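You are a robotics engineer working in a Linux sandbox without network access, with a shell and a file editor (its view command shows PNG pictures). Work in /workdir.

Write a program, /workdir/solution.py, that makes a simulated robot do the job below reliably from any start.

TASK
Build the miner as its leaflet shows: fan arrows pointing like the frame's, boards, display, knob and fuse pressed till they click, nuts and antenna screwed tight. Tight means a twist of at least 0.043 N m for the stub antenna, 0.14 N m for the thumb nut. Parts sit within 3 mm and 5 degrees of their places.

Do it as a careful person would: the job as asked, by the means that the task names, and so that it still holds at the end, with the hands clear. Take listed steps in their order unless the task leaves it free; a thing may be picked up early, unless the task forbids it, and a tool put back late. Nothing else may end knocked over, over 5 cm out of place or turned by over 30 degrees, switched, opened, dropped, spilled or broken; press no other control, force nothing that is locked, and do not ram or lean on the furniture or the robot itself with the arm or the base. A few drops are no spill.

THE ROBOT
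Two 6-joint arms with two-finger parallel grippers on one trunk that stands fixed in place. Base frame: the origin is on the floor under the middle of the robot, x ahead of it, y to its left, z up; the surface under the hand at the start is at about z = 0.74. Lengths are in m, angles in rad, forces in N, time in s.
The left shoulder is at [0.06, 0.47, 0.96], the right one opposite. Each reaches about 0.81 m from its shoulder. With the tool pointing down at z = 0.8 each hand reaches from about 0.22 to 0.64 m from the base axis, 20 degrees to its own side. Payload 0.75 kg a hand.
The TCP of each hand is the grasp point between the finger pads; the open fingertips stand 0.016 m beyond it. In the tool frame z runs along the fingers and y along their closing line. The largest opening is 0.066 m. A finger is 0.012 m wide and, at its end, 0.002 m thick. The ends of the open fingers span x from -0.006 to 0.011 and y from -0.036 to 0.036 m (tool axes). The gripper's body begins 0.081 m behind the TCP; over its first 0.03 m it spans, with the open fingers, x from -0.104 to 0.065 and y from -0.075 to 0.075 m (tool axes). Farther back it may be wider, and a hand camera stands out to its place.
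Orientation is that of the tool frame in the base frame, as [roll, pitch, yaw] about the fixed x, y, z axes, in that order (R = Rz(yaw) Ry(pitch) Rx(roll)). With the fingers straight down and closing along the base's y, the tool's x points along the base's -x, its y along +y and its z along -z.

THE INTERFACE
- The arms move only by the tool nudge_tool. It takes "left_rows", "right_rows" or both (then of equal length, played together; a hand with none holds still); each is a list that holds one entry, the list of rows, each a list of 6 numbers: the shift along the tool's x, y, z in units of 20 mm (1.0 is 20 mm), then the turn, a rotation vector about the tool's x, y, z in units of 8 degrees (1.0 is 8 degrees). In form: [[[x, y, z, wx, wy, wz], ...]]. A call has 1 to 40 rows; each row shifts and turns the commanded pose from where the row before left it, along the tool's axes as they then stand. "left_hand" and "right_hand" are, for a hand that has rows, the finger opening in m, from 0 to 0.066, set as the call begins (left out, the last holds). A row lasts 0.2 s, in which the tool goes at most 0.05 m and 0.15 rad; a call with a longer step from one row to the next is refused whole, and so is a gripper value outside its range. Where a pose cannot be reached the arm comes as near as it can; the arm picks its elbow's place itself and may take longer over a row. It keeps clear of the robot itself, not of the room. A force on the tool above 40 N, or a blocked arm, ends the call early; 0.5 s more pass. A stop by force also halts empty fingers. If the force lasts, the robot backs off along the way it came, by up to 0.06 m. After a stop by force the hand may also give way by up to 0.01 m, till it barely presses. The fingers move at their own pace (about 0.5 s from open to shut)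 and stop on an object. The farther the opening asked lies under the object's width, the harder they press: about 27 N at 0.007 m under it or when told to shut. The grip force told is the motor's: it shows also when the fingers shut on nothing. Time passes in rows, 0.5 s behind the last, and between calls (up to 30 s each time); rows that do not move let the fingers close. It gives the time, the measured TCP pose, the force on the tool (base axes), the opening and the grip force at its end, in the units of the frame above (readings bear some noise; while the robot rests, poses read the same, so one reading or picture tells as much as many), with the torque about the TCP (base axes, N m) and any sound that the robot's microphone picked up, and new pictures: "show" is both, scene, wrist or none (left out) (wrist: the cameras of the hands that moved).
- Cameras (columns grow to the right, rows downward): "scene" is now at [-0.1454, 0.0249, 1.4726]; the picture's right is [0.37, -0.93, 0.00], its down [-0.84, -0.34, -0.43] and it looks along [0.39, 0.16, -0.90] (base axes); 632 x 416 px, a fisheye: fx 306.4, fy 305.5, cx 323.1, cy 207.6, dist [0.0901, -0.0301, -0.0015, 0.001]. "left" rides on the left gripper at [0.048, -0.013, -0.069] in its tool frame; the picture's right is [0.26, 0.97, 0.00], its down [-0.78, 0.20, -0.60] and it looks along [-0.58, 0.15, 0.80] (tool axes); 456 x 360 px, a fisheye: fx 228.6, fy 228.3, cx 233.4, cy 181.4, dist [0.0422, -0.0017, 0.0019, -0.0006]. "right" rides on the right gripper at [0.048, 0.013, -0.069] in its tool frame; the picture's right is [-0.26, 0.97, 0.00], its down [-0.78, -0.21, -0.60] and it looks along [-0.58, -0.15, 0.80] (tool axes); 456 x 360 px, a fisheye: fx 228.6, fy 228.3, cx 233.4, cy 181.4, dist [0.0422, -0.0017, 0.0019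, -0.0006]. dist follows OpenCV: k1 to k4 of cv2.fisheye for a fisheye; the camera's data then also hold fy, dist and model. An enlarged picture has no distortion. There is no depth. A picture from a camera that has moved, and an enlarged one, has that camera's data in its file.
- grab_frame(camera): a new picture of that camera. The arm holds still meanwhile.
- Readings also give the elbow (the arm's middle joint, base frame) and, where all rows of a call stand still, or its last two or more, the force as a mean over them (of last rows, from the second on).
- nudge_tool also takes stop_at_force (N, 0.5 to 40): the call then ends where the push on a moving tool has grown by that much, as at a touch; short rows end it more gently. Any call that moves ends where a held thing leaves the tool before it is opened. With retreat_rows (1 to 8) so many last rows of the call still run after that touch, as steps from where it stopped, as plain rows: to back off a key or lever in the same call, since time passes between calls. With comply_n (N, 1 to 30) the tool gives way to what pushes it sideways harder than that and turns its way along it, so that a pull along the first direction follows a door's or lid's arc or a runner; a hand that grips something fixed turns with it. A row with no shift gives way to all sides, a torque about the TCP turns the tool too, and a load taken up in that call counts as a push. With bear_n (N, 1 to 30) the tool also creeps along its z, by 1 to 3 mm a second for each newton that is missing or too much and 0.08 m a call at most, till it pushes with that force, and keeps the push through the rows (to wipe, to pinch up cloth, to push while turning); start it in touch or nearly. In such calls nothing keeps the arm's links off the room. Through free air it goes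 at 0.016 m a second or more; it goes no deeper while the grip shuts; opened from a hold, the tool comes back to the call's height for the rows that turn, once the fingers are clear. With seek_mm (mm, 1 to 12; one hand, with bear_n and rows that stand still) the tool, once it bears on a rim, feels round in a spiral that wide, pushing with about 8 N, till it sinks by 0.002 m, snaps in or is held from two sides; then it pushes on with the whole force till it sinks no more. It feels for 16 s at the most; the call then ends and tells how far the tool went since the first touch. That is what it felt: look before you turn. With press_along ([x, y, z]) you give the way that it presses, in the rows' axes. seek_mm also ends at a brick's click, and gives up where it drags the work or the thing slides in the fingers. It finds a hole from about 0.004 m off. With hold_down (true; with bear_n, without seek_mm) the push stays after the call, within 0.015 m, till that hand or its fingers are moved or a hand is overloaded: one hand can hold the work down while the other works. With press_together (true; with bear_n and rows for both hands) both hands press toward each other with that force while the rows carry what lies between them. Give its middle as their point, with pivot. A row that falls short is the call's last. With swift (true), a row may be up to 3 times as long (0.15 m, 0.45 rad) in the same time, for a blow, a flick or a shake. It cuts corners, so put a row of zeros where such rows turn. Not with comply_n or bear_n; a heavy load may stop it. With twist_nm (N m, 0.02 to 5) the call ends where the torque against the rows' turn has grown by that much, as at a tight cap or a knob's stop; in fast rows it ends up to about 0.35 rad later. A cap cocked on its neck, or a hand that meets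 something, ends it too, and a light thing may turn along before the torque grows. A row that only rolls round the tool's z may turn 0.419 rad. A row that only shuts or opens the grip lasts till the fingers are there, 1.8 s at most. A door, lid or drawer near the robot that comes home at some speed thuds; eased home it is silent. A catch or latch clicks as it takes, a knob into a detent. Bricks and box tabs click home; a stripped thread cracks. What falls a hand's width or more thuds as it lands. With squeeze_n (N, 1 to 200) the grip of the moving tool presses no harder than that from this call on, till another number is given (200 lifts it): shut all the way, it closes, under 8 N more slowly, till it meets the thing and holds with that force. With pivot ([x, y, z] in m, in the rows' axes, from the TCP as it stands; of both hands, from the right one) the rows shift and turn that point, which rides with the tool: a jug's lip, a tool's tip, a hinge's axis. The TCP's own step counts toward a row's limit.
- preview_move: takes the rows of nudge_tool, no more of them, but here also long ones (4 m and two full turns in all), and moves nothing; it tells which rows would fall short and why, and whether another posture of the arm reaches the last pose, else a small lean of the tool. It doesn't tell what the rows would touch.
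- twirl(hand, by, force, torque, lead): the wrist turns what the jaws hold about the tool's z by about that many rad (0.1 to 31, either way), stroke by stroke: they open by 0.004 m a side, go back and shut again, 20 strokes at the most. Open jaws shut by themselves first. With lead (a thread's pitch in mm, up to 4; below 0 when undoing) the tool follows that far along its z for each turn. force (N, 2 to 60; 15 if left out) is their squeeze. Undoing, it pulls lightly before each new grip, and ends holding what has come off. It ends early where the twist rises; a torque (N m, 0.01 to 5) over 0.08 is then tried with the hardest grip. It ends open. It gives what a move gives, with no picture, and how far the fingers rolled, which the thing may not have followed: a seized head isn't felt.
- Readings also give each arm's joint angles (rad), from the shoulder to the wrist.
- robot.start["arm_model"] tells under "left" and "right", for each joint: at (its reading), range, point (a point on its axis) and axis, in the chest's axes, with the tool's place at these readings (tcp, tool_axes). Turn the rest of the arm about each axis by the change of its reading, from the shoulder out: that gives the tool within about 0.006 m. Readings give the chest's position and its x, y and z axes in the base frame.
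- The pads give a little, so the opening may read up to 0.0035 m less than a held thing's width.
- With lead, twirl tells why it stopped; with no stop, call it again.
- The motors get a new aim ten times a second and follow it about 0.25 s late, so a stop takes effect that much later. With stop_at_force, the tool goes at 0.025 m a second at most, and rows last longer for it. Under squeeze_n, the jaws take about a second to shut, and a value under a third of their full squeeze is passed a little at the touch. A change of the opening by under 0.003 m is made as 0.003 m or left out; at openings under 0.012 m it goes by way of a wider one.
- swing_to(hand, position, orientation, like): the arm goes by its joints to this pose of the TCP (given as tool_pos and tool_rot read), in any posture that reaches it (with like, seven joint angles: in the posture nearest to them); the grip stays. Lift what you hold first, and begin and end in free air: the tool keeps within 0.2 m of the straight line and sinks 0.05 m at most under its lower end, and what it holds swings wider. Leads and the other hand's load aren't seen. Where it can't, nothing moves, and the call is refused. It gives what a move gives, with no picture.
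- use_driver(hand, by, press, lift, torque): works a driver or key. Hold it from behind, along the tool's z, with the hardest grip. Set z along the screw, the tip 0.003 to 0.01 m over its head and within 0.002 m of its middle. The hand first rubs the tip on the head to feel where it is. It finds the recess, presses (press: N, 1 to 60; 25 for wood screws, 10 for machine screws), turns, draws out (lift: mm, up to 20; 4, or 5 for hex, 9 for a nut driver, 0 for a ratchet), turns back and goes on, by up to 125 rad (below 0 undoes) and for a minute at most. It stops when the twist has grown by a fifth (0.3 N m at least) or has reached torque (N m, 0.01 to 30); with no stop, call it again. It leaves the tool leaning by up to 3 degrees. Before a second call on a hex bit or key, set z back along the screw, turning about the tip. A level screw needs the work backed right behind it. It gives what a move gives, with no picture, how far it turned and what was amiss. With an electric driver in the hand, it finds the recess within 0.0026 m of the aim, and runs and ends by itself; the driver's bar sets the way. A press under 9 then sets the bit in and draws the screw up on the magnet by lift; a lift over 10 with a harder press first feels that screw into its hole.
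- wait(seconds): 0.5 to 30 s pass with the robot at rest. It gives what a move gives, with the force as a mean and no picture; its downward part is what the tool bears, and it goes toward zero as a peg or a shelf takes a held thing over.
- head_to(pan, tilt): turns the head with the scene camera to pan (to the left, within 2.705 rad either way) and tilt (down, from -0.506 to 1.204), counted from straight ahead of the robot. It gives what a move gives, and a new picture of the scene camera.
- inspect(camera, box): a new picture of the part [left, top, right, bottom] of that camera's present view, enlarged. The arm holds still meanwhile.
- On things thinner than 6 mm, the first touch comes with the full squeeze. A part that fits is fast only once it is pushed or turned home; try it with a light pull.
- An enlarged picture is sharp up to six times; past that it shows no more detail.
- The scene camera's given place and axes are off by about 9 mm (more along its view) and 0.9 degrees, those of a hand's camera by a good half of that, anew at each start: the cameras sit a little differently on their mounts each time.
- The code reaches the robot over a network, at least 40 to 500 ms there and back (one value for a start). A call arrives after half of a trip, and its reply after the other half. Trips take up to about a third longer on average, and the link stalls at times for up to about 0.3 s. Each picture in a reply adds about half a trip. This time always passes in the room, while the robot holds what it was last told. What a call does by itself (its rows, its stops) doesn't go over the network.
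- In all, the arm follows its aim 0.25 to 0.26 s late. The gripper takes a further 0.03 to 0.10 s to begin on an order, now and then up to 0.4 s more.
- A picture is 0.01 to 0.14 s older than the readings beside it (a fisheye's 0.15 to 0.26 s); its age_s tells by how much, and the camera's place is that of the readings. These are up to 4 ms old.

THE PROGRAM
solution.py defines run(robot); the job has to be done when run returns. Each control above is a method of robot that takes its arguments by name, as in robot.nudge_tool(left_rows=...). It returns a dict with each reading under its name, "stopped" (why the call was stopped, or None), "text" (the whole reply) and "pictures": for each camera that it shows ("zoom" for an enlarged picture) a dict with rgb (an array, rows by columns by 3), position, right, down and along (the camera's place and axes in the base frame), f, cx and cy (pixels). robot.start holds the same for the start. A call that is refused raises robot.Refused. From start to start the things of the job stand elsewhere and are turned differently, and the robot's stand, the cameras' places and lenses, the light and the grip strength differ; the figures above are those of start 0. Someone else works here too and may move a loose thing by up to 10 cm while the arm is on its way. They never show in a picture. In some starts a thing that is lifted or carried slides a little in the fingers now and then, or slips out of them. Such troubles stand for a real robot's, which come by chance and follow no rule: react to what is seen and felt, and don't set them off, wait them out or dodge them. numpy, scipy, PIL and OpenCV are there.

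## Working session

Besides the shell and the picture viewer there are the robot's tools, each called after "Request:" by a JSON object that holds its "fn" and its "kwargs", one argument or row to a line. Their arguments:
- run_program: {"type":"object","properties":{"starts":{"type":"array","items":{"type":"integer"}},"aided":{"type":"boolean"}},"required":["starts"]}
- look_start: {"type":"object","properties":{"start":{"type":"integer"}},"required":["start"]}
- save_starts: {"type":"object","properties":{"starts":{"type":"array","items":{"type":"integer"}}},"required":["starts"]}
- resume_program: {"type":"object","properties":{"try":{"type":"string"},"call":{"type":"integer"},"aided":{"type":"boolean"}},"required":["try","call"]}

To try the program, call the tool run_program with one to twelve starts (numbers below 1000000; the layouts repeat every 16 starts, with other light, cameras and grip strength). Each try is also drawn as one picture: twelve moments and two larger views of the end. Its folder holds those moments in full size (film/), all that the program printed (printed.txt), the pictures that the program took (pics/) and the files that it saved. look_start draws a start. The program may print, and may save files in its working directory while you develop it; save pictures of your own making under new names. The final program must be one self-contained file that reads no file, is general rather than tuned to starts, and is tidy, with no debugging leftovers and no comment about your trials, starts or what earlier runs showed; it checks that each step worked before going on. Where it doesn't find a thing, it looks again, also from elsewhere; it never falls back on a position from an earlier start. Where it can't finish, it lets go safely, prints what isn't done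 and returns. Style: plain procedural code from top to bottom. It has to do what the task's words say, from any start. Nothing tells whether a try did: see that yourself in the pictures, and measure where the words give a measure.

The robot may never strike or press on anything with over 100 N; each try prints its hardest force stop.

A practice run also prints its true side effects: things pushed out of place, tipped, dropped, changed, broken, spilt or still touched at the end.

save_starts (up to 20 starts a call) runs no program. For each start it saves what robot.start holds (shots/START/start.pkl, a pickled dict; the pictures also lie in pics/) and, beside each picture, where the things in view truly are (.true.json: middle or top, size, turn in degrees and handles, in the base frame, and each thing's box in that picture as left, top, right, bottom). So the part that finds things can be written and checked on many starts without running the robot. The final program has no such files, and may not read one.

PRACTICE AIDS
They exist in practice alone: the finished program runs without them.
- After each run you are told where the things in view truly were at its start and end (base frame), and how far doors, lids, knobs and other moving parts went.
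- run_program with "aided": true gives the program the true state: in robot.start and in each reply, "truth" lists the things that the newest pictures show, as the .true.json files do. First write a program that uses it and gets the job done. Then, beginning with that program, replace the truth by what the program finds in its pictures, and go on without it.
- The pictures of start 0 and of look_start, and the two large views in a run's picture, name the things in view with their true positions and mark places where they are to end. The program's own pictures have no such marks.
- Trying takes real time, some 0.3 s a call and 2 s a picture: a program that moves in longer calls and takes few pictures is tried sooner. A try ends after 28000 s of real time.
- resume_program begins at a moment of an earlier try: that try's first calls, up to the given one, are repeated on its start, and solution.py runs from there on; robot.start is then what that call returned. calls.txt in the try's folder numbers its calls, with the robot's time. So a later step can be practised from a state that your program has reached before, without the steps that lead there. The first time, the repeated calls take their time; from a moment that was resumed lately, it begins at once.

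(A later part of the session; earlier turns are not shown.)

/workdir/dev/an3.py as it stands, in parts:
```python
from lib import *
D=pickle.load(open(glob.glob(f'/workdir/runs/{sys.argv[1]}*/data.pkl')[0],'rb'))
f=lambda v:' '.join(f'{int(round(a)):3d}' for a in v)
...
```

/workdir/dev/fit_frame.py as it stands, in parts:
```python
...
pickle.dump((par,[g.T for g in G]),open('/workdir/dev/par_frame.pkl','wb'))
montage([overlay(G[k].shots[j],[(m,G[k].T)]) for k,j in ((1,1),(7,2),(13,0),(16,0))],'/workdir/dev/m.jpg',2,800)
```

```bash
cd /workdir; cat runs/035*/log.txt | cut -c1-150
```

```text
[  52] PLAN fan left grasp 0 cost 0.0 None
[  55]     locate 0 [ 0.    0.36  0.54 -0.36  0.07 -0.02] l:0.79/600/w1.0
[  55]     locate 0 [-0.02 -0.08  0.09 -0.07  0.03 -0.  ] l:0.79/600/w1.0
[  56]     arrive 0 [ 1.69 -1.15  0.33] 2.07 [ 0.03 -0.04  0.16] [ 0.6 -0.1  0.8]
[  56]     arrive 1 [ 0.05 -0.31  0.94] 0.38 [-0.18 -0.22 -0.31] [-0.4 -0.5  1.3]
[  57]   gripped fan 16.5 of 20 27.0 [ 0.12 -0.23  0.93  0.25 -0.13 -0.32]
[  64]   watch [ 0.07 -0.88  0.46] 0.27999999999971986 3.554801848109765
[  66] checkpoint 0118_hover call 118
[  69]     locate 0 [ 0.55  0.47 -0.12  0.53 -0.46 -0.23] r:0.62/600/w0.9 s:0.74/286/w1.0 l:0.82/431/w0.9
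[  69]     locate 1 [-0.24  0.    0.55  0.18 -0.03  0.03] r:0.63/310/w1.0 s:0.71/600/w1.0 l:0.66/600/w0.9
[  69]   grip change [ 0.47 -0.55 -0.11 -0.46 -0.53 -0.23] on seat [-1.2   0.66 80.04 -0.29 -0.46 -0.22]
[  70]     arrive 0 [1.14 0.35 1.13] 1.21 [ 0.07  0.07 -0.11] [0.1 0.8 1.5]
[  71]     arrive 1 [ 0.15 -0.69 -0.42] 0.72 [-0.25 -0.31 -0.02] [ 0.9 -1.2  0.2]
[  72]     arrive 2 [-0.88 -0.44  1.16] 1.02 [ 0.04 -0.04  0.12] [ 0.9 -0.8  0.4]
[  73]     arrive 3 [ 0.48 -0.53  0.43] 0.79 [-0.18  0.08  0.18] [ 0.7 -0.6  1.4]
[  74]   poke 0 (np.float64(0.6147808380917329), np.float64(65.15746137413723)) [ 0.7 -1.3  0.6]
[  76]     locate 0 [ 0.05 -0.08 -0.13  0.01  0.    0.16] r:0.65/600/w1.0 s:0.72/250/w0.9 l:0.82/391/w1.0
[  76]     locate 1 [ 0.08 -0.    0.02  0.03  0.    0.04] r:0.60/260/w0.9 s:0.70/600/w1.0 l:0.66/600/w1.0
[  76]   grip change [-0.08 -0.05 -0.13  0.   -0.01  0.16] on seat [ 0.08  0.57 64.94 -0.06 -0.25  0.  ]
[  76]   poked 0.5728593481555346 -5.0282234635631085
[  76] checkpoint 0129_entered call 129
[  77]   lower 63.9 -> 41.3 [-0.24 -0.73 41.34  0.07 -0.2  -0.  ] [ 0.9 -0.7  0.3]
[  78]   lower 41.3 -> 18.5 [-0.83 -0.13 18.5  -0.03 -0.16 -0.29] [-0.8 -1.3  0.8]
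[  79]   lower 18.5 -> -0.7 [-0.48 -0.77 -0.74  0.04 -0.08 -0.42] [0.3 0.5 3.2]
[  83]     locate 0 [-0.24  0.18  0.19  0.53  0.09 -0.08] r:0.75/600/w0.7 s:0.81/158/w0.9 l:0.79/558/w0.7
[  83]     locate 1 [ 0.04 -0.27 -0.16 -0.05 -0.04 -0.07] r:0.64/455/w0.9 s:0.70/600/w1.0 l:0.68/600/w0.9
[  83]   FITTED fan [ 0.44  0.35  0.4   0.14 -0.58 -0.02] 0.81
[  83] checkpoint 0137_fan call 137
[  83] PLAN fan left grasp 11 cost 0.2 None
[  86]     locate 0 [-0.5   0.33  0.88  0.16  0.09  0.31] l:0.92/600/w1.0
[  86]     locate 0 [-0.05  0.05  0.1   0.05  0.05  0.  ] l:0.92/600/w1.0
[  87]     arrive 0 [2.3  1.15 1.23] 2.62 [-0.35 -0.24  0.35] [1.9 0.2 0.9]
[  88]     arrive 1 [0.42 0.03 0.83] 0.5 [ 0.1  -0.13 -0.45] [1.3 0.4 1.4]
[  88]   gripped fan 16.5 of 20 26.7 [ 0.05  0.42  0.84 -0.12  0.11 -0.45]
[ 101]   watch [ 0.37 -0.84  0.4 ] 0.2199999999997799 3.4698197709916134
[ 104] checkpoint 0149_hover call 149
[ 108]     locate 0 [ 0.14  0.73 -0.1   0.59 -0.07  0.01] r:0.72/600/w0.9 s:0.89/68/w0.9 l:0.86/440/w0.9
[ 108]     locate 1 [ 0.36 -0.01  0.37 -0.16 -0.01 -0.01] r:0.68/326/w0.9 s:0.70/600/w0.9 l:0.71/600/w0.9
[ 108]   grip change [ 0.73 -0.14 -0.1  -0.07 -0.59  0.01] on seat [-0.15  0.8  81.89 -0.13 -0.92  0.  ]
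[ 109]     arrive 0 [0.49 1.32 1.75] 1.45 [ 0.1  -0.31  0.1 ] [ 0.9 -1.5  0.7]
[ 110]     arrive 1 [-2.65 -1.32  2.25] 2.99 [-0.5   0.44 -0.17] [ 1.7 -2.8  0.6]
[ 111]     arrive 2 [ 0.82 -0.41  3.06] 0.92 [-0.13 -0.37  0.01] [ 2.1 -3.6  0.2]
[ 112]     arrive 3 [-0.78 -1.45  3.14] 1.66 [-0.23  0.09  0.02] [ 1.5 -3.8  0.2]
[ 113]     arrive 4 [1.23 0.43 1.07] 1.3 [-0.11 -0.08 -0.01] [ 1.  -2.9  0.1]
[ 114]     arrive 5 [ 1.21  0.73 -2.24] 1.42 [ 0.12 -0.08 -0.03] [-0.9 -0.9  0.7]
[ 115]   poke 0 (np.float64(2.810787937334406), np.float64(70.29417272927104)) [ 0.2 -0.3  5.4]
[ 117]     locate 0 [-0.09  0.36 -0.12 -0.11  0.13  0.11] r:0.78/600/w0.9 s:0.84/66/w0.9 l:0.81/428/w0.9
[ 117]     locate 1 [ 0.14  0.26 -0.03 -0.03  0.02 -0.01] r:0.68/301/w0.9 s:0.70/600/w0.9 l:0.72/600/w1.0
[ 118]   grip change [ 0.36  0.09 -0.11  0.13  0.11  0.11] on seat [-2.72  0.16 70.07 -0.08  0.67  0.17]
[ 118]   poked 2.810784941326153 0.11092959157636528
[ 119]     arrive 0 [-1.69 -0.51 -1.56] 1.77 [-0.02  0.39 -0.03] [ 0.8 -1.4  0.6]
[ 120]     arrive 1 [ 1.55  0.86 -0.91] 1.81 [ 0.31 -0.2  -0.14] [ 0.4 -1.8 -0.1]
[ 121]     arrive 2 [-0.49 -0.55 -0.68] 0.84 [-0.05  0.1   0.26] [ 0.5 -1.   1. ]
[ 122]     arrive 3 [-0.45  1.09 -1.98] 1.2 [ 0.31  0.09 -0.04] [ 0.4 -1.8 -0.2]
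[ 123]     arrive 4 [ 0.01 -1.19  0.62] 1.19 [-0.09  0.1  -0.01] [-1.   1.8 -0.1]
[ 124]     arrive 5 [ 0.58  0.55 -0.92] 0.81 [ 0.19 -0.13 -0.03] [ 1.5 -1.1  1. ]
[ 125]   poke 1 (np.float64(0.4832028089786229), np.float64(65.00931316164645)) [-1.4  2.3 -0.6]
[ 127]     locate 0 [-0.29  0.15 -0.04  0.07  0.12  0.07] r:0.72/600/w0.9 s:0.75/44/w0.9 l:0.83/425/w0.9
[ 127]     locate 1 [-0.3  -0.06 -0.03  0.03  0.01 -0.02] r:0.70/287/w0.9 s:0.71/600/w1.0 l:0.72/600/w1.0
[ 128]   grip change [ 0.15  0.28 -0.04  0.12 -0.07  0.07] on seat [ 0.05  0.4  64.87  0.42 -0.14  0.12]
[ 128]   poked 0.41336219214925024 -4.906563163045476
[ 128] checkpoint 0173_entered call 173
[ 129]   lower 63.9 -> 43.3 [ 0.41 -0.53 43.29 -0.07  0.23  0.18] [-0.2  0.   0.8]
[ 130]   lower 43.3 -> 21.0 [ 0.36 -0.31 21.03 -0.09  0.22  0.12] [ 0.3 -1.2  0.2]
[ 131]   lower 21.0 -> -0.7 [ 0.68 -0.3  -0.73 -0.12  0.16  0.09] [-0.1 -0.1  2.7]
[ 135]     locate 0 [ 0.49 -1.96  0.64 -1.46 -0.02 -0.19] r:0.72/572/w0.3 s:0.00/0/w1.0 l:0.86/590/w0.8
[ 135]     locate 1 [-0.26  0.14 -0.14  0.03  0.03  0.01] r:0.65/309/w0.9 s:0.70/596/w1.0 l:0.66/600/w1.0
[ 135]     locate 0 [ 0.17  0.07  0.12  0.15 -0.15 -0.04] r:0.72/600/w0.4 s:0.00/0/w1.0 l:0.86/586/w0.7
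[ 135]     locate 1 [-0.04 -0.13 -0.05 -0.06  0.01  0.02] r:0.63/301/w0.9 s:0.70/591/w1.0 l:0.66/600/w0.9
[ 135]   FITTED fan [-1.91 -0.91  0.92 -0.19  1.28 -0.26] 0.86
[ 135] checkpoint 0181_fan call 181
[ 136] PLAN fan guard left grasp 0 cost 0.0 None
[ 143]     locate 0 [-4.46  1.54  0.41  1.1   3.35  0.43] l:0.68/600/w1.0
[ 143]     locate 0 [-0.03  0.62 -0.13  0.53 -0.01 -0.05] l:0.68/600/w1.0
[ 144]     arrive 0 [0.96 0.85 0.32] 1.27 [ 0.04 -0.02 -0.02] [0.2 0.2 1.3]
[ 145]   gripped fan guard 1.2 of 2.5 26.9 [ 0.95  0.84  0.36 -0.01  0.05 -0.02]
[ 149]   watch [ 0.37 -0.81  0.46] 0.27999999999971986 3.545859834941386
[ 152] checkpoint 0192_hover call 192
[ 155]     locate 0 [-1.29 -2.04  1.59  1.89 -0.9  -0.3 ] r:0.48/600/w0.1 s:0.42/284/w0.1 l:0.66/272/w0.5
[ 155]     locate 1 [ 0.18 -0.56 -0.75  0.14 -0.21  0.14] r:0.63/274/w0.9 s:0.70/600/w0.9 l:0.68/600/w0.6
[ 155]     locate 0 [-0.58 -0.35 -0.01  0.14  0.21  0.26] r:0.46/600/w0.1 s:0.33/313/w0.3 l:0.63/288/w0.8
[ 155]     locate 1 [ 0.07 -0.1   0.06 -0.05 -0.03 -0.07] r:0.63/273/w0.8 s:0.69/600/w1.0 l:0.67/600/w0.8
[ 155]   grip change [ 1.87  2.39  1.59 -2.03  0.69 -0.05] on seat [ 2.82  3.14 84.53 -2.    0.63 -0.1 ]
[ 156]     arrive 0 [0.96 2.42 0.44] 2.72 [ 0.11 -0.1  -0.21] [-0.4  0.   0.5]
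[ 157]     arrive 1 [-0.9  -0.73 -0.78] 1.18 [0.02 0.13 0.07] [-0.3 -1.1  4.7]
[ 158]     arrive 2 [-0.69 -0.42 -0.78] 0.83 [0.03 0.13 0.07] [ 0.7 -0.3  3.5]
[ 159]     arrive 3 [ 0.06 -0.25 -0.37] 0.28 [ 0.09  0.01 -0.04] [0.  0.  7.8]
[ 160]   poke 0 (np.float64(1.9437581816175962), np.float64(63.97627246755008)) [-0.6 -1.5  1.7]
[ 162]     locate 0 [ 0.97  1.96 -0.07  1.9  -0.23 -0.19] r:0.49/600/w0.1 s:0.43/390/w0.0 l:0.75/156/w0.9
[ 162]     locate 1 [ 0.16  0.17  0.36 -0.1   0.03 -0.02] r:0.64/291/w0.8 s:0.70/600/w0.8 l:0.65/600/w0.9
[ 163]     locate 0 [ 0.03  0.46 -0.21  0.19 -0.02  0.12] r:0.49/600/w0.1 s:0.33/316/w0.8 l:0.76/156/w0.9
[ 163]     locate 1 [ 0.06  0.22 -0.09 -0.01  0.01 -0.02] r:0.67/299/w0.7 s:0.70/600/w0.9 l:0.64/600/w0.9
[ 163]   grip change [-1.   -2.42 -0.28 -2.09  0.26 -0.07] on seat [-0.16 -0.02 63.54 -1.97  0.22 -0.01]
[ 163]   poked 0.16108053432766845 -6.342115356475503
[ 163] checkpoint 0203_entered call 203
[ 165]   lower 59.7 -> 41.8 [ 0.06 -2.46 41.85 -0.32 -0.15 -0.01] [-0.3 -1.4  8.1]
[ 165]   lower 41.8 -> 22.2 [-0.41 -2.44 22.24 -0.49 -0.18 -0.23] [ 0.9 -2.2  5.4]
[ 166]   lower 22.2 -> 1.8 [-0.91 -2.22  1.81 -0.56 -0.09 -0.03] [ 0.8 -2.4  4.4]
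[ 167]   lower 1.8 -> 0.8 [-0.91 -1.9   0.78 -0.44  0.02  0.02] [-0.6 -2.4  4.1]
[ 171]     locate 0 [0.15 1.02 1.07 0.77 0.22 0.12] r:0.91/278/w0.6 s:0.69/173/w0.8 l:0.91/411/w0.9
[ 171]     locate 1 [0.21 0.59 0.34 0.03 0.12 0.06] r:0.69/405/w1.0 s:0.69/600/w1.0 l:0.72/600/w1.0
[ 171]   FITTED fan guard [ 0.01 -0.43  0.68 -0.75 -0.1   0.06] 0.91
[ 171] checkpoint 0212_fanguard call 212
[ 171] PLAN fan guard left grasp 0 cost 0.1 None
[ 173]     locate 0 [-10.73   3.39   0.37   0.46  -0.07   0.36] l:0.50/600/w1.0
[ 173]     locate 0 [ 0.03 -0.01  0.1   0.   -0.08  0.  ] l:0.51/600/w1.0
[ 175]     arrive 0 [1.59 0.96 0.43] 1.91 [-0.28 -0.    0.39] [ 1.  -0.7  1.3]
[ 175]     arrive 1 [ 0.29 -0.62  0.05] 0.72 [ 0.17 -0.05 -0.29] [0.4 0.2 1.4]
[ 176]   gripped fan guard 1.2 of 2.5 27.2 [-0.63  0.37  0.07 -0.04  0.17 -0.29]
[ 189]   watch [ 0.07 -0.88  0.46] 0.27999999999971986 3.547368277198414
[ 191] checkpoint 0224_hover call 224
[ 194]     locate 0 [ 0.61  0.36  0.13 -0.57 -0.86 -0.92] r:0.48/600/w0.9 s:0.65/103/w0.0 l:0.58/301/w0.1
[ 194]     locate 1 [-0.05  0.07  0.23 -0.06 -0.07  0.  ] r:0.62/147/w1.0 s:0.71/600/w0.6 l:0.69/600/w0.9
[ 194]   grip change [ 0.61  0.36  0.13 -0.57 -0.86 -0.92] on seat [-0.79 -1.39 80.79 -0.36 -0.83 -1.12]
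[ 195]     arrive 0 [0.46 1.68 0.1 ] 2.02 [ 0.18 -0.02  0.52] [ 0.1 -0.6  0.9]
[ 196]     arrive 1 [ 0.09 -0.49  2.33] 0.61 [-0.3  -0.14 -0.21] [-0.7  1.4 -0.7]
[ 197]     arrive 2 [-1.09 -0.2   4.08] 1.15 [-0.18  0.09 -0.3 ] [ 1.3 -2.   0.4]
[ 198]     arrive 3 [ 0.32 -0.71  1.46] 0.86 [-0.3  -0.25 -0.16] [ 0.9 -0.6  0.6]
[ 199]   poke 0 (np.float64(0.14144760928099503), np.float64(68.3699047672633)) [ 0.9 -0.5  2.4]
[ 201]     locate 0 [ 0.26  0.18 -0.25  0.78  0.34  0.76] r:0.53/600/w1.0 s:0.61/91/w1.0 l:0.68/329/w1.0
[ 201]     locate 1 [ 0.13  0.31 -0.45  0.05  0.07 -0.  ] r:0.59/121/w1.0 s:0.72/600/w1.0 l:0.69/600/w1.0
[ 201]   grip change [ 0.27  0.18 -0.25  0.78  0.34  0.76] on seat [-0.03 -0.04 68.49  0.81  0.52  0.94]
[ 201]   poked 0.5673393057263868 -1.2205614363583663
[ 201] checkpoint 0235_entered call 235
[ 203]   lower 64.5 -> 39.8 [ 0.39 -0.31 39.78  0.24  0.16  0.4 ] [ 0.9 -3.1 -1. ]
[ 203]   lower 39.8 -> 18.0 [ 0.48 -0.01 17.97 -0.07  0.03  0.21] [ 0.  -0.4  1.9]
[ 204]   lower 18.0 -> -0.8 [ 0.57 -0.44 -0.79 -0.08  0.06  0.08] [ 1.  -0.1  0.6]
[ 208]     locate 0 [0.24 0.8  0.71 0.7  0.03 0.05] r:0.73/600/w0.9 s:0.00/11/w1.0 l:0.72/461/w0.8
[ 208]     locate 1 [-0.2  -0.07  0.21 -0.01  0.01  0.06] r:0.62/233/w1.0 s:0.70/600/w1.0 l:0.66/600/w1.0
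[ 209]   FITTED fan guard [ 0.36  0.87  0.48  0.71  0.02 -0.01] 0.73
[ 209] checkpoint 0243_fanguard call 243
[ 209] PLAN hash board left grasp 0 cost 0.0 None
[ 215]     locate 0 [ 5.21 -0.88 -0.25  0.25  0.28  0.12] l:0.70/600/w1.0
[ 215]     locate 0 [ 0.03 -0.02 -0.02 -0.01  0.   -0.01] l:0.69/600/w1.0
[ 217]     arrive 0 [ 1.82 -0.72  2.22] 2.1 [-0.14 -0.06  0.25] [ 0.5 -0.6  0.7]
[ 217]     arrive 1 [ 0.56  0.89 -0.44] 1.07 [ 0.16  0.   -0.28] [ 0.2 -0.4  0.9]
[ 218]   gripped hash board 0.9 of 1.7 27.2 [ 0.96  0.35 -0.44  0.04  0.14 -0.29]
[ 227]   watch [ 0.69 -0.4   0.6 ] 0.27999999999971986 4.233910160519391
[ 228] checkpoint 0255_hover call 255
[ 231]     locate 0 [-0.07  1.51  0.44  0.24 -0.31  0.15] r:0.51/600/w0.9 s:0.65/600/w0.9 l:0.53/600/w0.9
[ 231]     locate 1 [-0.07  0.15  0.06  0.03 -0.06 -0.02] r:0.72/457/w0.9 s:0.68/600/w1.0 l:0.66/395/w1.0
[ 231]   grip change [ 1.52  0.07  0.43 -0.31 -0.24  0.15] on seat [ 0.25  1.93 50.54 -0.09 -0.41  0.16]
[ 232]     arrive 0 [2.69 2.19 0.45] 3.51 [ 0.28 -0.13 -0.06] [-0.7 -1.3  4.1]
[ 233]     arrive 1 [-1.94 -2.16  0.95] 2.95 [-0.2   0.17 -0.07] [ 0.3 -1.8  5. ]
[ 234]     arrive 2 [-1.1  -0.    1.12] 1.16 [ 0.09 -0.01 -0.07] [-0.1 -0.5  1. ]
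[ 235]     arrive 3 [1.17 1.14 0.78] 1.8 [-0.08 -0.    0.26] [-0.2 -1.   0.4]
[ 236]     arrive 4 [0.82 0.58 1.42] 1.03 [-0.02 -0.12  0.04] [-0.8  0.  -0.5]
[ 237]     arrive 5 [-0.35 -0.64  0.48] 0.74 [-0.14 -0.    0.03] [ 0.7 -0.6  0.1]
[ 238]   poke 0 (np.float64(0.9035770179722742), np.float64(34.59355410741688)) [ 0.7 -1.2  0.2]
[ 240]     locate 0 [ 0.12  0.31 -0.21  0.19 -0.02 -0.02] r:0.55/600/w0.8 s:0.64/600/w1.0 l:0.49/600/w0.9
[ 240]     locate 1 [ 0.02  0.07  0.17 -0.03  0.02  0.01] r:0.68/457/w1.0 s:0.66/600/w1.0 l:0.67/401/w1.0
[ 241]   grip change [ 0.31 -0.13 -0.21 -0.02 -0.19 -0.02] on seat [ 0.5  -0.81 34.1  -0.03 -0.35  0.12]
[ 241]   poked 1.0231161044078914 -4.5844531172937835
[ 241] checkpoint 0268_entered call 268
[ 242]   lower 34.0 -> 10.0 [ 0.53  0.28 10.03  0.31  0.05  0.12] [-0.8 -1.1 -0.2]
[ 243]   lower 10.0 -> 3.3 [0.6  0.11 3.3  0.07 0.02 0.17] [-0.2  0.9  9.5]
[ 244]   press 10 [-0.21 -0.18 -0.13  0.11 -0.34 -0.4 ] [ 0.3 -1.3 13.1] False
[ 245]   call 272 nudge_tool None heard: snap
[ 245]   press 16 [-0.61  0.27 -1.2   0.34 -0.51 -0.63] [ 1.1 -1.5 18.9] False
[ 246]   press 22 [-0.52  0.35 -1.28  0.33 -0.63 -0.69] [ 0.   0.2 27.2] False
[ 247]   press 28 [-0.42  0.41 -1.25  0.33 -0.8  -0.81] [-0.8 -0.4 31.2] False
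[ 248]   press 34 [-0.33  0.39 -1.53  0.33 -0.91 -0.93] [-1.5  1.4 33.3] False
[ 254]     locate 0 [-0.21 -0.64  2.69 -0.09 -0.46  0.04] r:0.60/600/w0.9 s:0.65/600/w1.0 l:0.53/600/w1.0
[ 254]     locate 1 [-0.72 -0.59 -0.   -0.02 -0.02  0.15] r:0.66/383/w1.0 s:0.64/600/w1.0 l:0.65/462/w1.0
[ 254]     locate 0 [-0.35 -0.06  0.18 -0.    0.3  -0.05] r:0.61/600/w0.8 s:0.66/600/w0.9 l:0.51/600/w0.5
[ 254]     locate 1 [-0.06 -0.07  0.08 -0.03  0.02 -0.02] r:0.64/392/w1.0 s:0.65/600/w1.0 l:0.64/469/w1.0
[ 254]   FITTED hash board [-0.05 -0.22  2.79 -0.17  0.05 -0.14] 0.66
[ 255] checkpoint 0281_hashboard call 281
[ 255] PLAN hash board left grasp 0 cost 0.0 None
[ 263]     locate 0 [ 4.47 -0.19 -0.22  0.32  0.31  0.28] l:0.66/600/w1.0
[ 263]     locate 0 [ 0.03  0.01 -0.05  0.02 -0.01  0.  ] l:0.67/600/w1.0
[ 265]     arrive 0 [0.92 0.63 1.11] 1.16 [-0.01 -0.01 -0.08] [ 0.4 -0.3  1.6]
[ 265]     arrive 1 [-0.2   0.63  0.7 ] 0.65 [ 0.05  0.03 -0.08] [-0.1 -0.1  0.3]
[ 266]   gripped hash board 0.9 of 1.7 27.0 [ 0.56 -0.29  0.71  0.04  0.04 -0.08]
[ 273]   watch [ 0.69 -0.4   0.6 ] 0.27999999999971986 4.490754127140695
[ 278] checkpoint 0295_hover call 295
[ 281]     locate 0 [-0.32  1.23  0.46  0.34 -0.26  0.06] r:0.47/600/w0.9 s:0.62/533/w0.9 l:0.60/600/w1.0
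[ 281]     locate 1 [-0.05  0.23  0.16  0.01 -0.08  0.09] r:0.62/245/w1.0 s:0.62/544/w1.0 l:0.71/372/w1.0
[ 281]   grip change [ 1.23  0.32  0.45 -0.26 -0.34  0.06] on seat [ 0.31  1.77 50.79  0.03 -0.6  -0.24]
[ 282]     arrive 0 [0.87 2.11 0.7 ] 2.32 [ 0.34 -0.08 -0.11] [-0.2 -0.7  0.8]
[ 283]     arrive 1 [-2.92 -0.82  0.56] 3.28 [0.01 0.04 0.28] [ 0.1 -0.1  5.1]
[ 284]     arrive 2 [0.03 0.41 0.14] 0.5 [0.03 0.04 0.28] [-0.7  0.2 -0.7]
[ 285]   poke 0 (np.float64(0.5357714302430225), np.float64(33.59634991362682)) [ 0.  -1.1  0.7]
[ 287]     locate 0 [ 0.04 -0.08 -0.1  -0.17 -0.15  0.14] r:0.55/600/w1.0 s:0.51/523/w1.0 l:0.54/600/w1.0
[ 287]     locate 1 [ 0.04  0.13 -0.    0.04  0.01  0.01] r:0.67/290/w1.0 s:0.58/488/w1.0 l:0.66/289/w1.0
[ 288]   grip change [-0.08 -0.04 -0.1  -0.15  0.17  0.14] on seat [-0.55 -0.07 33.43 -0.18  0.15 -0.2 ]
[ 288]   poked 0.5810374113153861 -5.4360925839861025
[ 288] checkpoint 0305_entered call 305
[ 289]   lower 33.5 -> 11.5 [-0.43 -0.72 11.53  0.05 -0.06 -0.11] [0.1 0.3 1. ]
[ 290]   lower 11.5 -> 3.8 [ 0.01 -0.52  3.82 -0.19 -0.2  -0.29] [-0.3  0.1  8.7]
[ 291]   press 10 [-0.1   0.02 -0.14  0.23 -0.35 -0.4 ] [ 0.2 -0.6 12.2] False
[ 294]   call 309 nudge_tool None heard: snap
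[ 294]   press 16 [-0.02  0.58 -1.31  0.22 -0.51 -0.53] [ 0.3 -0.7 17.3] False
[ 295]   press 22 [ 0.09  0.66 -1.3   0.27 -0.57 -0.47] [-0.4 -1.3 23.5] False
[ 296]   press 28 [ 0.17  0.61 -1.46  0.27 -0.8  -0.7 ] [ 0.5 -1.5 30.8] False
[ 297]   press 34 [ 0.26  0.69 -1.64  0.27 -0.91 -0.93] [-1.6  0.6 33.7] False
[ 302]     locate 0 [-0.23 -0.05  3.04 -0.02  0.21 -0.53] r:0.67/517/w1.0 s:0.63/600/w0.8 l:0.50/600/w0.7
[ 302]     locate 1 [-0.11 -0.17  0.09 -0.08  0.04 -0.13] r:0.61/367/w1.0 s:0.57/462/w0.9 l:0.62/350/w1.0
[ 302]     locate 0 [-0.06 -0.04  0.18 -0.02  0.01 -0.02] r:0.68/517/w1.0 s:0.63/600/w0.8 l:0.50/600/w0.7
[ 302]     locate 1 [-0.06 -0.05  0.12 -0.03  0.01 -0.02] r:0.62/365/w1.0 s:0.58/458/w0.9 l:0.63/334/w1.0
[ 303]   FITTED hash board [ 0.06  0.13  2.99  0.17 -0.07 -0.41] 0.68
[ 303] checkpoint 0318_hashboard call 318
[ 303] PLAN hash board left grasp 2 cost 0.8 None
[ 309]     locate 0 [3.55 0.18 0.03 0.   0.28 0.57] l:0.63/600/w1.0
[ 309]     locate 0 [ 0.04  0.06 -0.03  0.08 -0.02  0.01] l:0.63/600/w1.0
[ 311]     arrive 0 [ 0.1  -0.31  1.15] 0.43 [-0.05 -0.01 -0.62] [-0.2 -0.6  0.8]
[ 312]     arrive 1 [0.42 0.43 0.15] 0.63 [ 0.19 -0.02  0.28] [ 0.5 -0.6  0.9]
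[ 312]   gripped hash board 0.9 of 1.7 26.8 [ 0.43  0.29  0.24 -0.03  0.2   0.27]
[ 319]   watch [ 0.63 -0.63  0.46] 0.2799999999997199 4.0802556742904565
[ 323] checkpoint 0331_hover call 331
[ 326]     locate 0 [-0.48  0.69  0.62 -0.11 -0.04  0.08] r:0.56/600/w0.2 s:0.69/600/w0.9 l:0.64/600/w1.0
[ 326]     locate 1 [ 0.32  0.01 -0.14 -0.01 -0.11  0.06] r:0.64/294/w0.9 s:0.60/504/w1.0 l:0.57/220/w1.0
[ 326]   grip change [ 0.7   0.48  0.62 -0.04  0.11  0.08] on seat [-0.88  2.93 52.62  0.29 -0.05 -0.29]
[ 327]     arrive 0 [ 0.64  3.32 -0.06] 3.52 [0.42 0.12 0.59] [-0.3  1.6  3.3]
[ 328]     arrive 1 [-2.39 -1.47  0.21] 2.85 [-0.11 -0.14 -0.06] [ 1.3 -3.   8.1]
[ 329]     arrive 2 [1.77 0.67 0.61] 1.9 [-0.08 -0.14  0.  ] [ 0.  -0.4  0.2]
[ 330]     arrive 3 [0.94 0.78 1.28] 1.26 [-0.01  0.08  0.06] [ 1.1 -0.6  0.3]
[ 331]     arrive 4 [-0.7   0.74 -0.67] 1.2 [ 0.1  -0.03 -0.27] [ 0.  -0.9  0.2]
[ 332]     arrive 5 [-0.54 -0.07  0.31] 0.67 [-0.02 -0.03 -0.15] [ 0.3 -1.4 -0.4]
[ 333]   poke 0 (np.float64(0.6966519326123747), np.float64(34.45142377103542)) [-0.5 -0.9  0.1]
[ 335]     locate 0 [ 0.05  0.05 -0.16 -0.19 -0.01 -0.04] r:0.57/600/w0.5 s:0.66/598/w0.9 l:0.57/600/w0.9
[ 335]     locate 1 [-0.02  0.2   0.05  0.    0.02  0.01] r:0.61/269/w0.9 s:0.58/485/w1.0 l:0.54/175/w1.0
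[ 335]   grip change [ 0.05 -0.05 -0.16 -0.    0.19 -0.04] on seat [ 0.38 -0.45 34.16 -0.08  0.3   0.  ]
[ 335]   poked 0.6102834222259808 -4.577841384089815
[ 335] checkpoint 0344_entered call 344
[ 336]   lower 34.2 -> 12.8 [ 0.21  0.07 12.81 -0.2   0.07 -0.17] [-0.4 -0.1  0.9]
[ 337]   lower 12.8 -> 4.2 [ 0.44  0.18  4.19 -0.33 -0.01 -0.08] [ 0.6 -1.2  8.9]
[ 338]   press 10 [-0.21 -0.4  -0.2  -0.   -0.    0.  ] [-0.8  5.3 12. ] False
[ 339]   call 348 nudge_tool None heard: snap
[ 339]   press 16 [-0.22 -0.06 -1.36 -0.23  0.29  0.21] [ 0.3  2.6 20.3] False
[ 340]   press 22 [-0.02 -0.03 -1.38 -0.33  0.41  0.22] [-0.8  5.7 27. ] False
[ 341]   press 28 [ 0.08  0.   -1.52 -0.5   0.58  0.42] [ 0.1  5.9 32.3] False
[ 343]   call 351 nudge_tool stopped in row 5 (left hand): the force on the tool passed its limit at 41 N (the readings are from after the stop); the 
[ 343]   press 34 [-0.26 -0.69 -3.15 -0.9   0.71  0.46] [-1.1  1.9  1.9] False
[ 344]   call 352 nudge_tool None stops so far: 1, the hardest at 41 N
[ 345]   call 353 nudge_tool None stops so far: 1, the hardest at 41 N
[ 347]     locate 0 [-0.25 -0.55  2.9  -0.07  1.64  0.29] r:0.59/600/w0.9 s:0.67/383/w0.6 l:0.51/600/w0.7
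[ 347]     locate 1 [ 1.42 -0.63  0.16 -0.03  0.09  0.28] r:0.61/261/w1.0 s:0.58/473/w1.0 l:0.58/261/w0.9
[ 347]     locate 0 [-0.08 -0.14  0.19 -0.06  0.09  0.01] r:0.64/600/w0.9 s:0.67/392/w0.6 l:0.51/600/w0.7
[ 347]     locate 1 [-0.01 -0.08  0.17 -0.03  0.   -0.01] r:0.62/270/w1.0 s:0.58/463/w1.0 l:0.57/255/w0.9
[ 347]   FITTED hash board [-0.07  1.76  2.79  1.64  0.06  0.03] 0.67
[ 347] checkpoint 0356_hashboard call 356
```

```bash
cd /workdir; cat > dev/sh.py <<'E'
"""sh.py RUN patterns cols height: montage of a run's overlays (kept under 1600 px wide)"""
import sys,glob,cv2,numpy as np
run=sorted(glob.glob(f'/workdir/runs/{sys.argv[1]}*'))[-1] if not sys.argv[1].startswith('/') else sys.argv[1]
fs=[f for p in sys.argv[2].split(',') for f in sorted(glob.glob(f'{run}/{p}*.jpg')+glob.glob(f'{run}/{p}*.png'))]
h=int(sys.argv[3]); rows=[[]]
for f in fs:
    im=cv2.imread(f); im=cv2.resize(im,(int(im.shape[1]*h/im.shape[0]),h),interpolation=cv2.INTER_AREA); cv2.putText(im,f.split('/')[-1][:-4],(3,14),0,0.45,(0,255,255),1)
    if sum(i.shape[1] for i in rows[-1])+im.shape[1]>1600 and rows[-1]: rows.append([])
    rows[-1].append(im)
rows=[np.hstack(r) for r in rows]; w=max(r.shape[1] for r in rows)
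cv2.imwrite('/workdir/dev/m.jpg',np.vstack([np.pad(r,((0,0),(0,w-r.shape[1]),(0,0))) for r in rows]))
E
ls runs/035*/ | grep '^o' | tr '\n' ' '; python3 dev/sh.py 035 'o*_c183,o014,o*_c227' 480
```

```text
o001_c109.jpg o002_c109.jpg o003_c121.jpg o004_c129.jpg o005_c137.jpg o006_c139.jpg o007_c139.jpg o008_c152.jpg o009_c162.jpg o010_c173.jpg o011_c181.jpg o012_c181.jpg o013_c185.jpg o014_c185.jpg o015_c195.jpg o016_c195.jpg o017_c203.jpg o018_c203.jpg o019_c212.jpg o020_c214.jpg o021_c214.jpg o022_c227.jpg o023_c235.jpg o024_c243.jpg o025_c246.jpg o026_c246.jpg o027_c258.jpg o028_c268.jpg o029_c281.jpg o030_c281.jpg o031_c286.jpg o032_c286.jpg o033_c298.jpg o034_c305.jpg o035_c318.jpg o036_c318.jpg o037_c323.jpg o038_c323.jpg o039_c334.jpg o040_c344.jpg o041_c356.jpg o042_c356.jpg 
```

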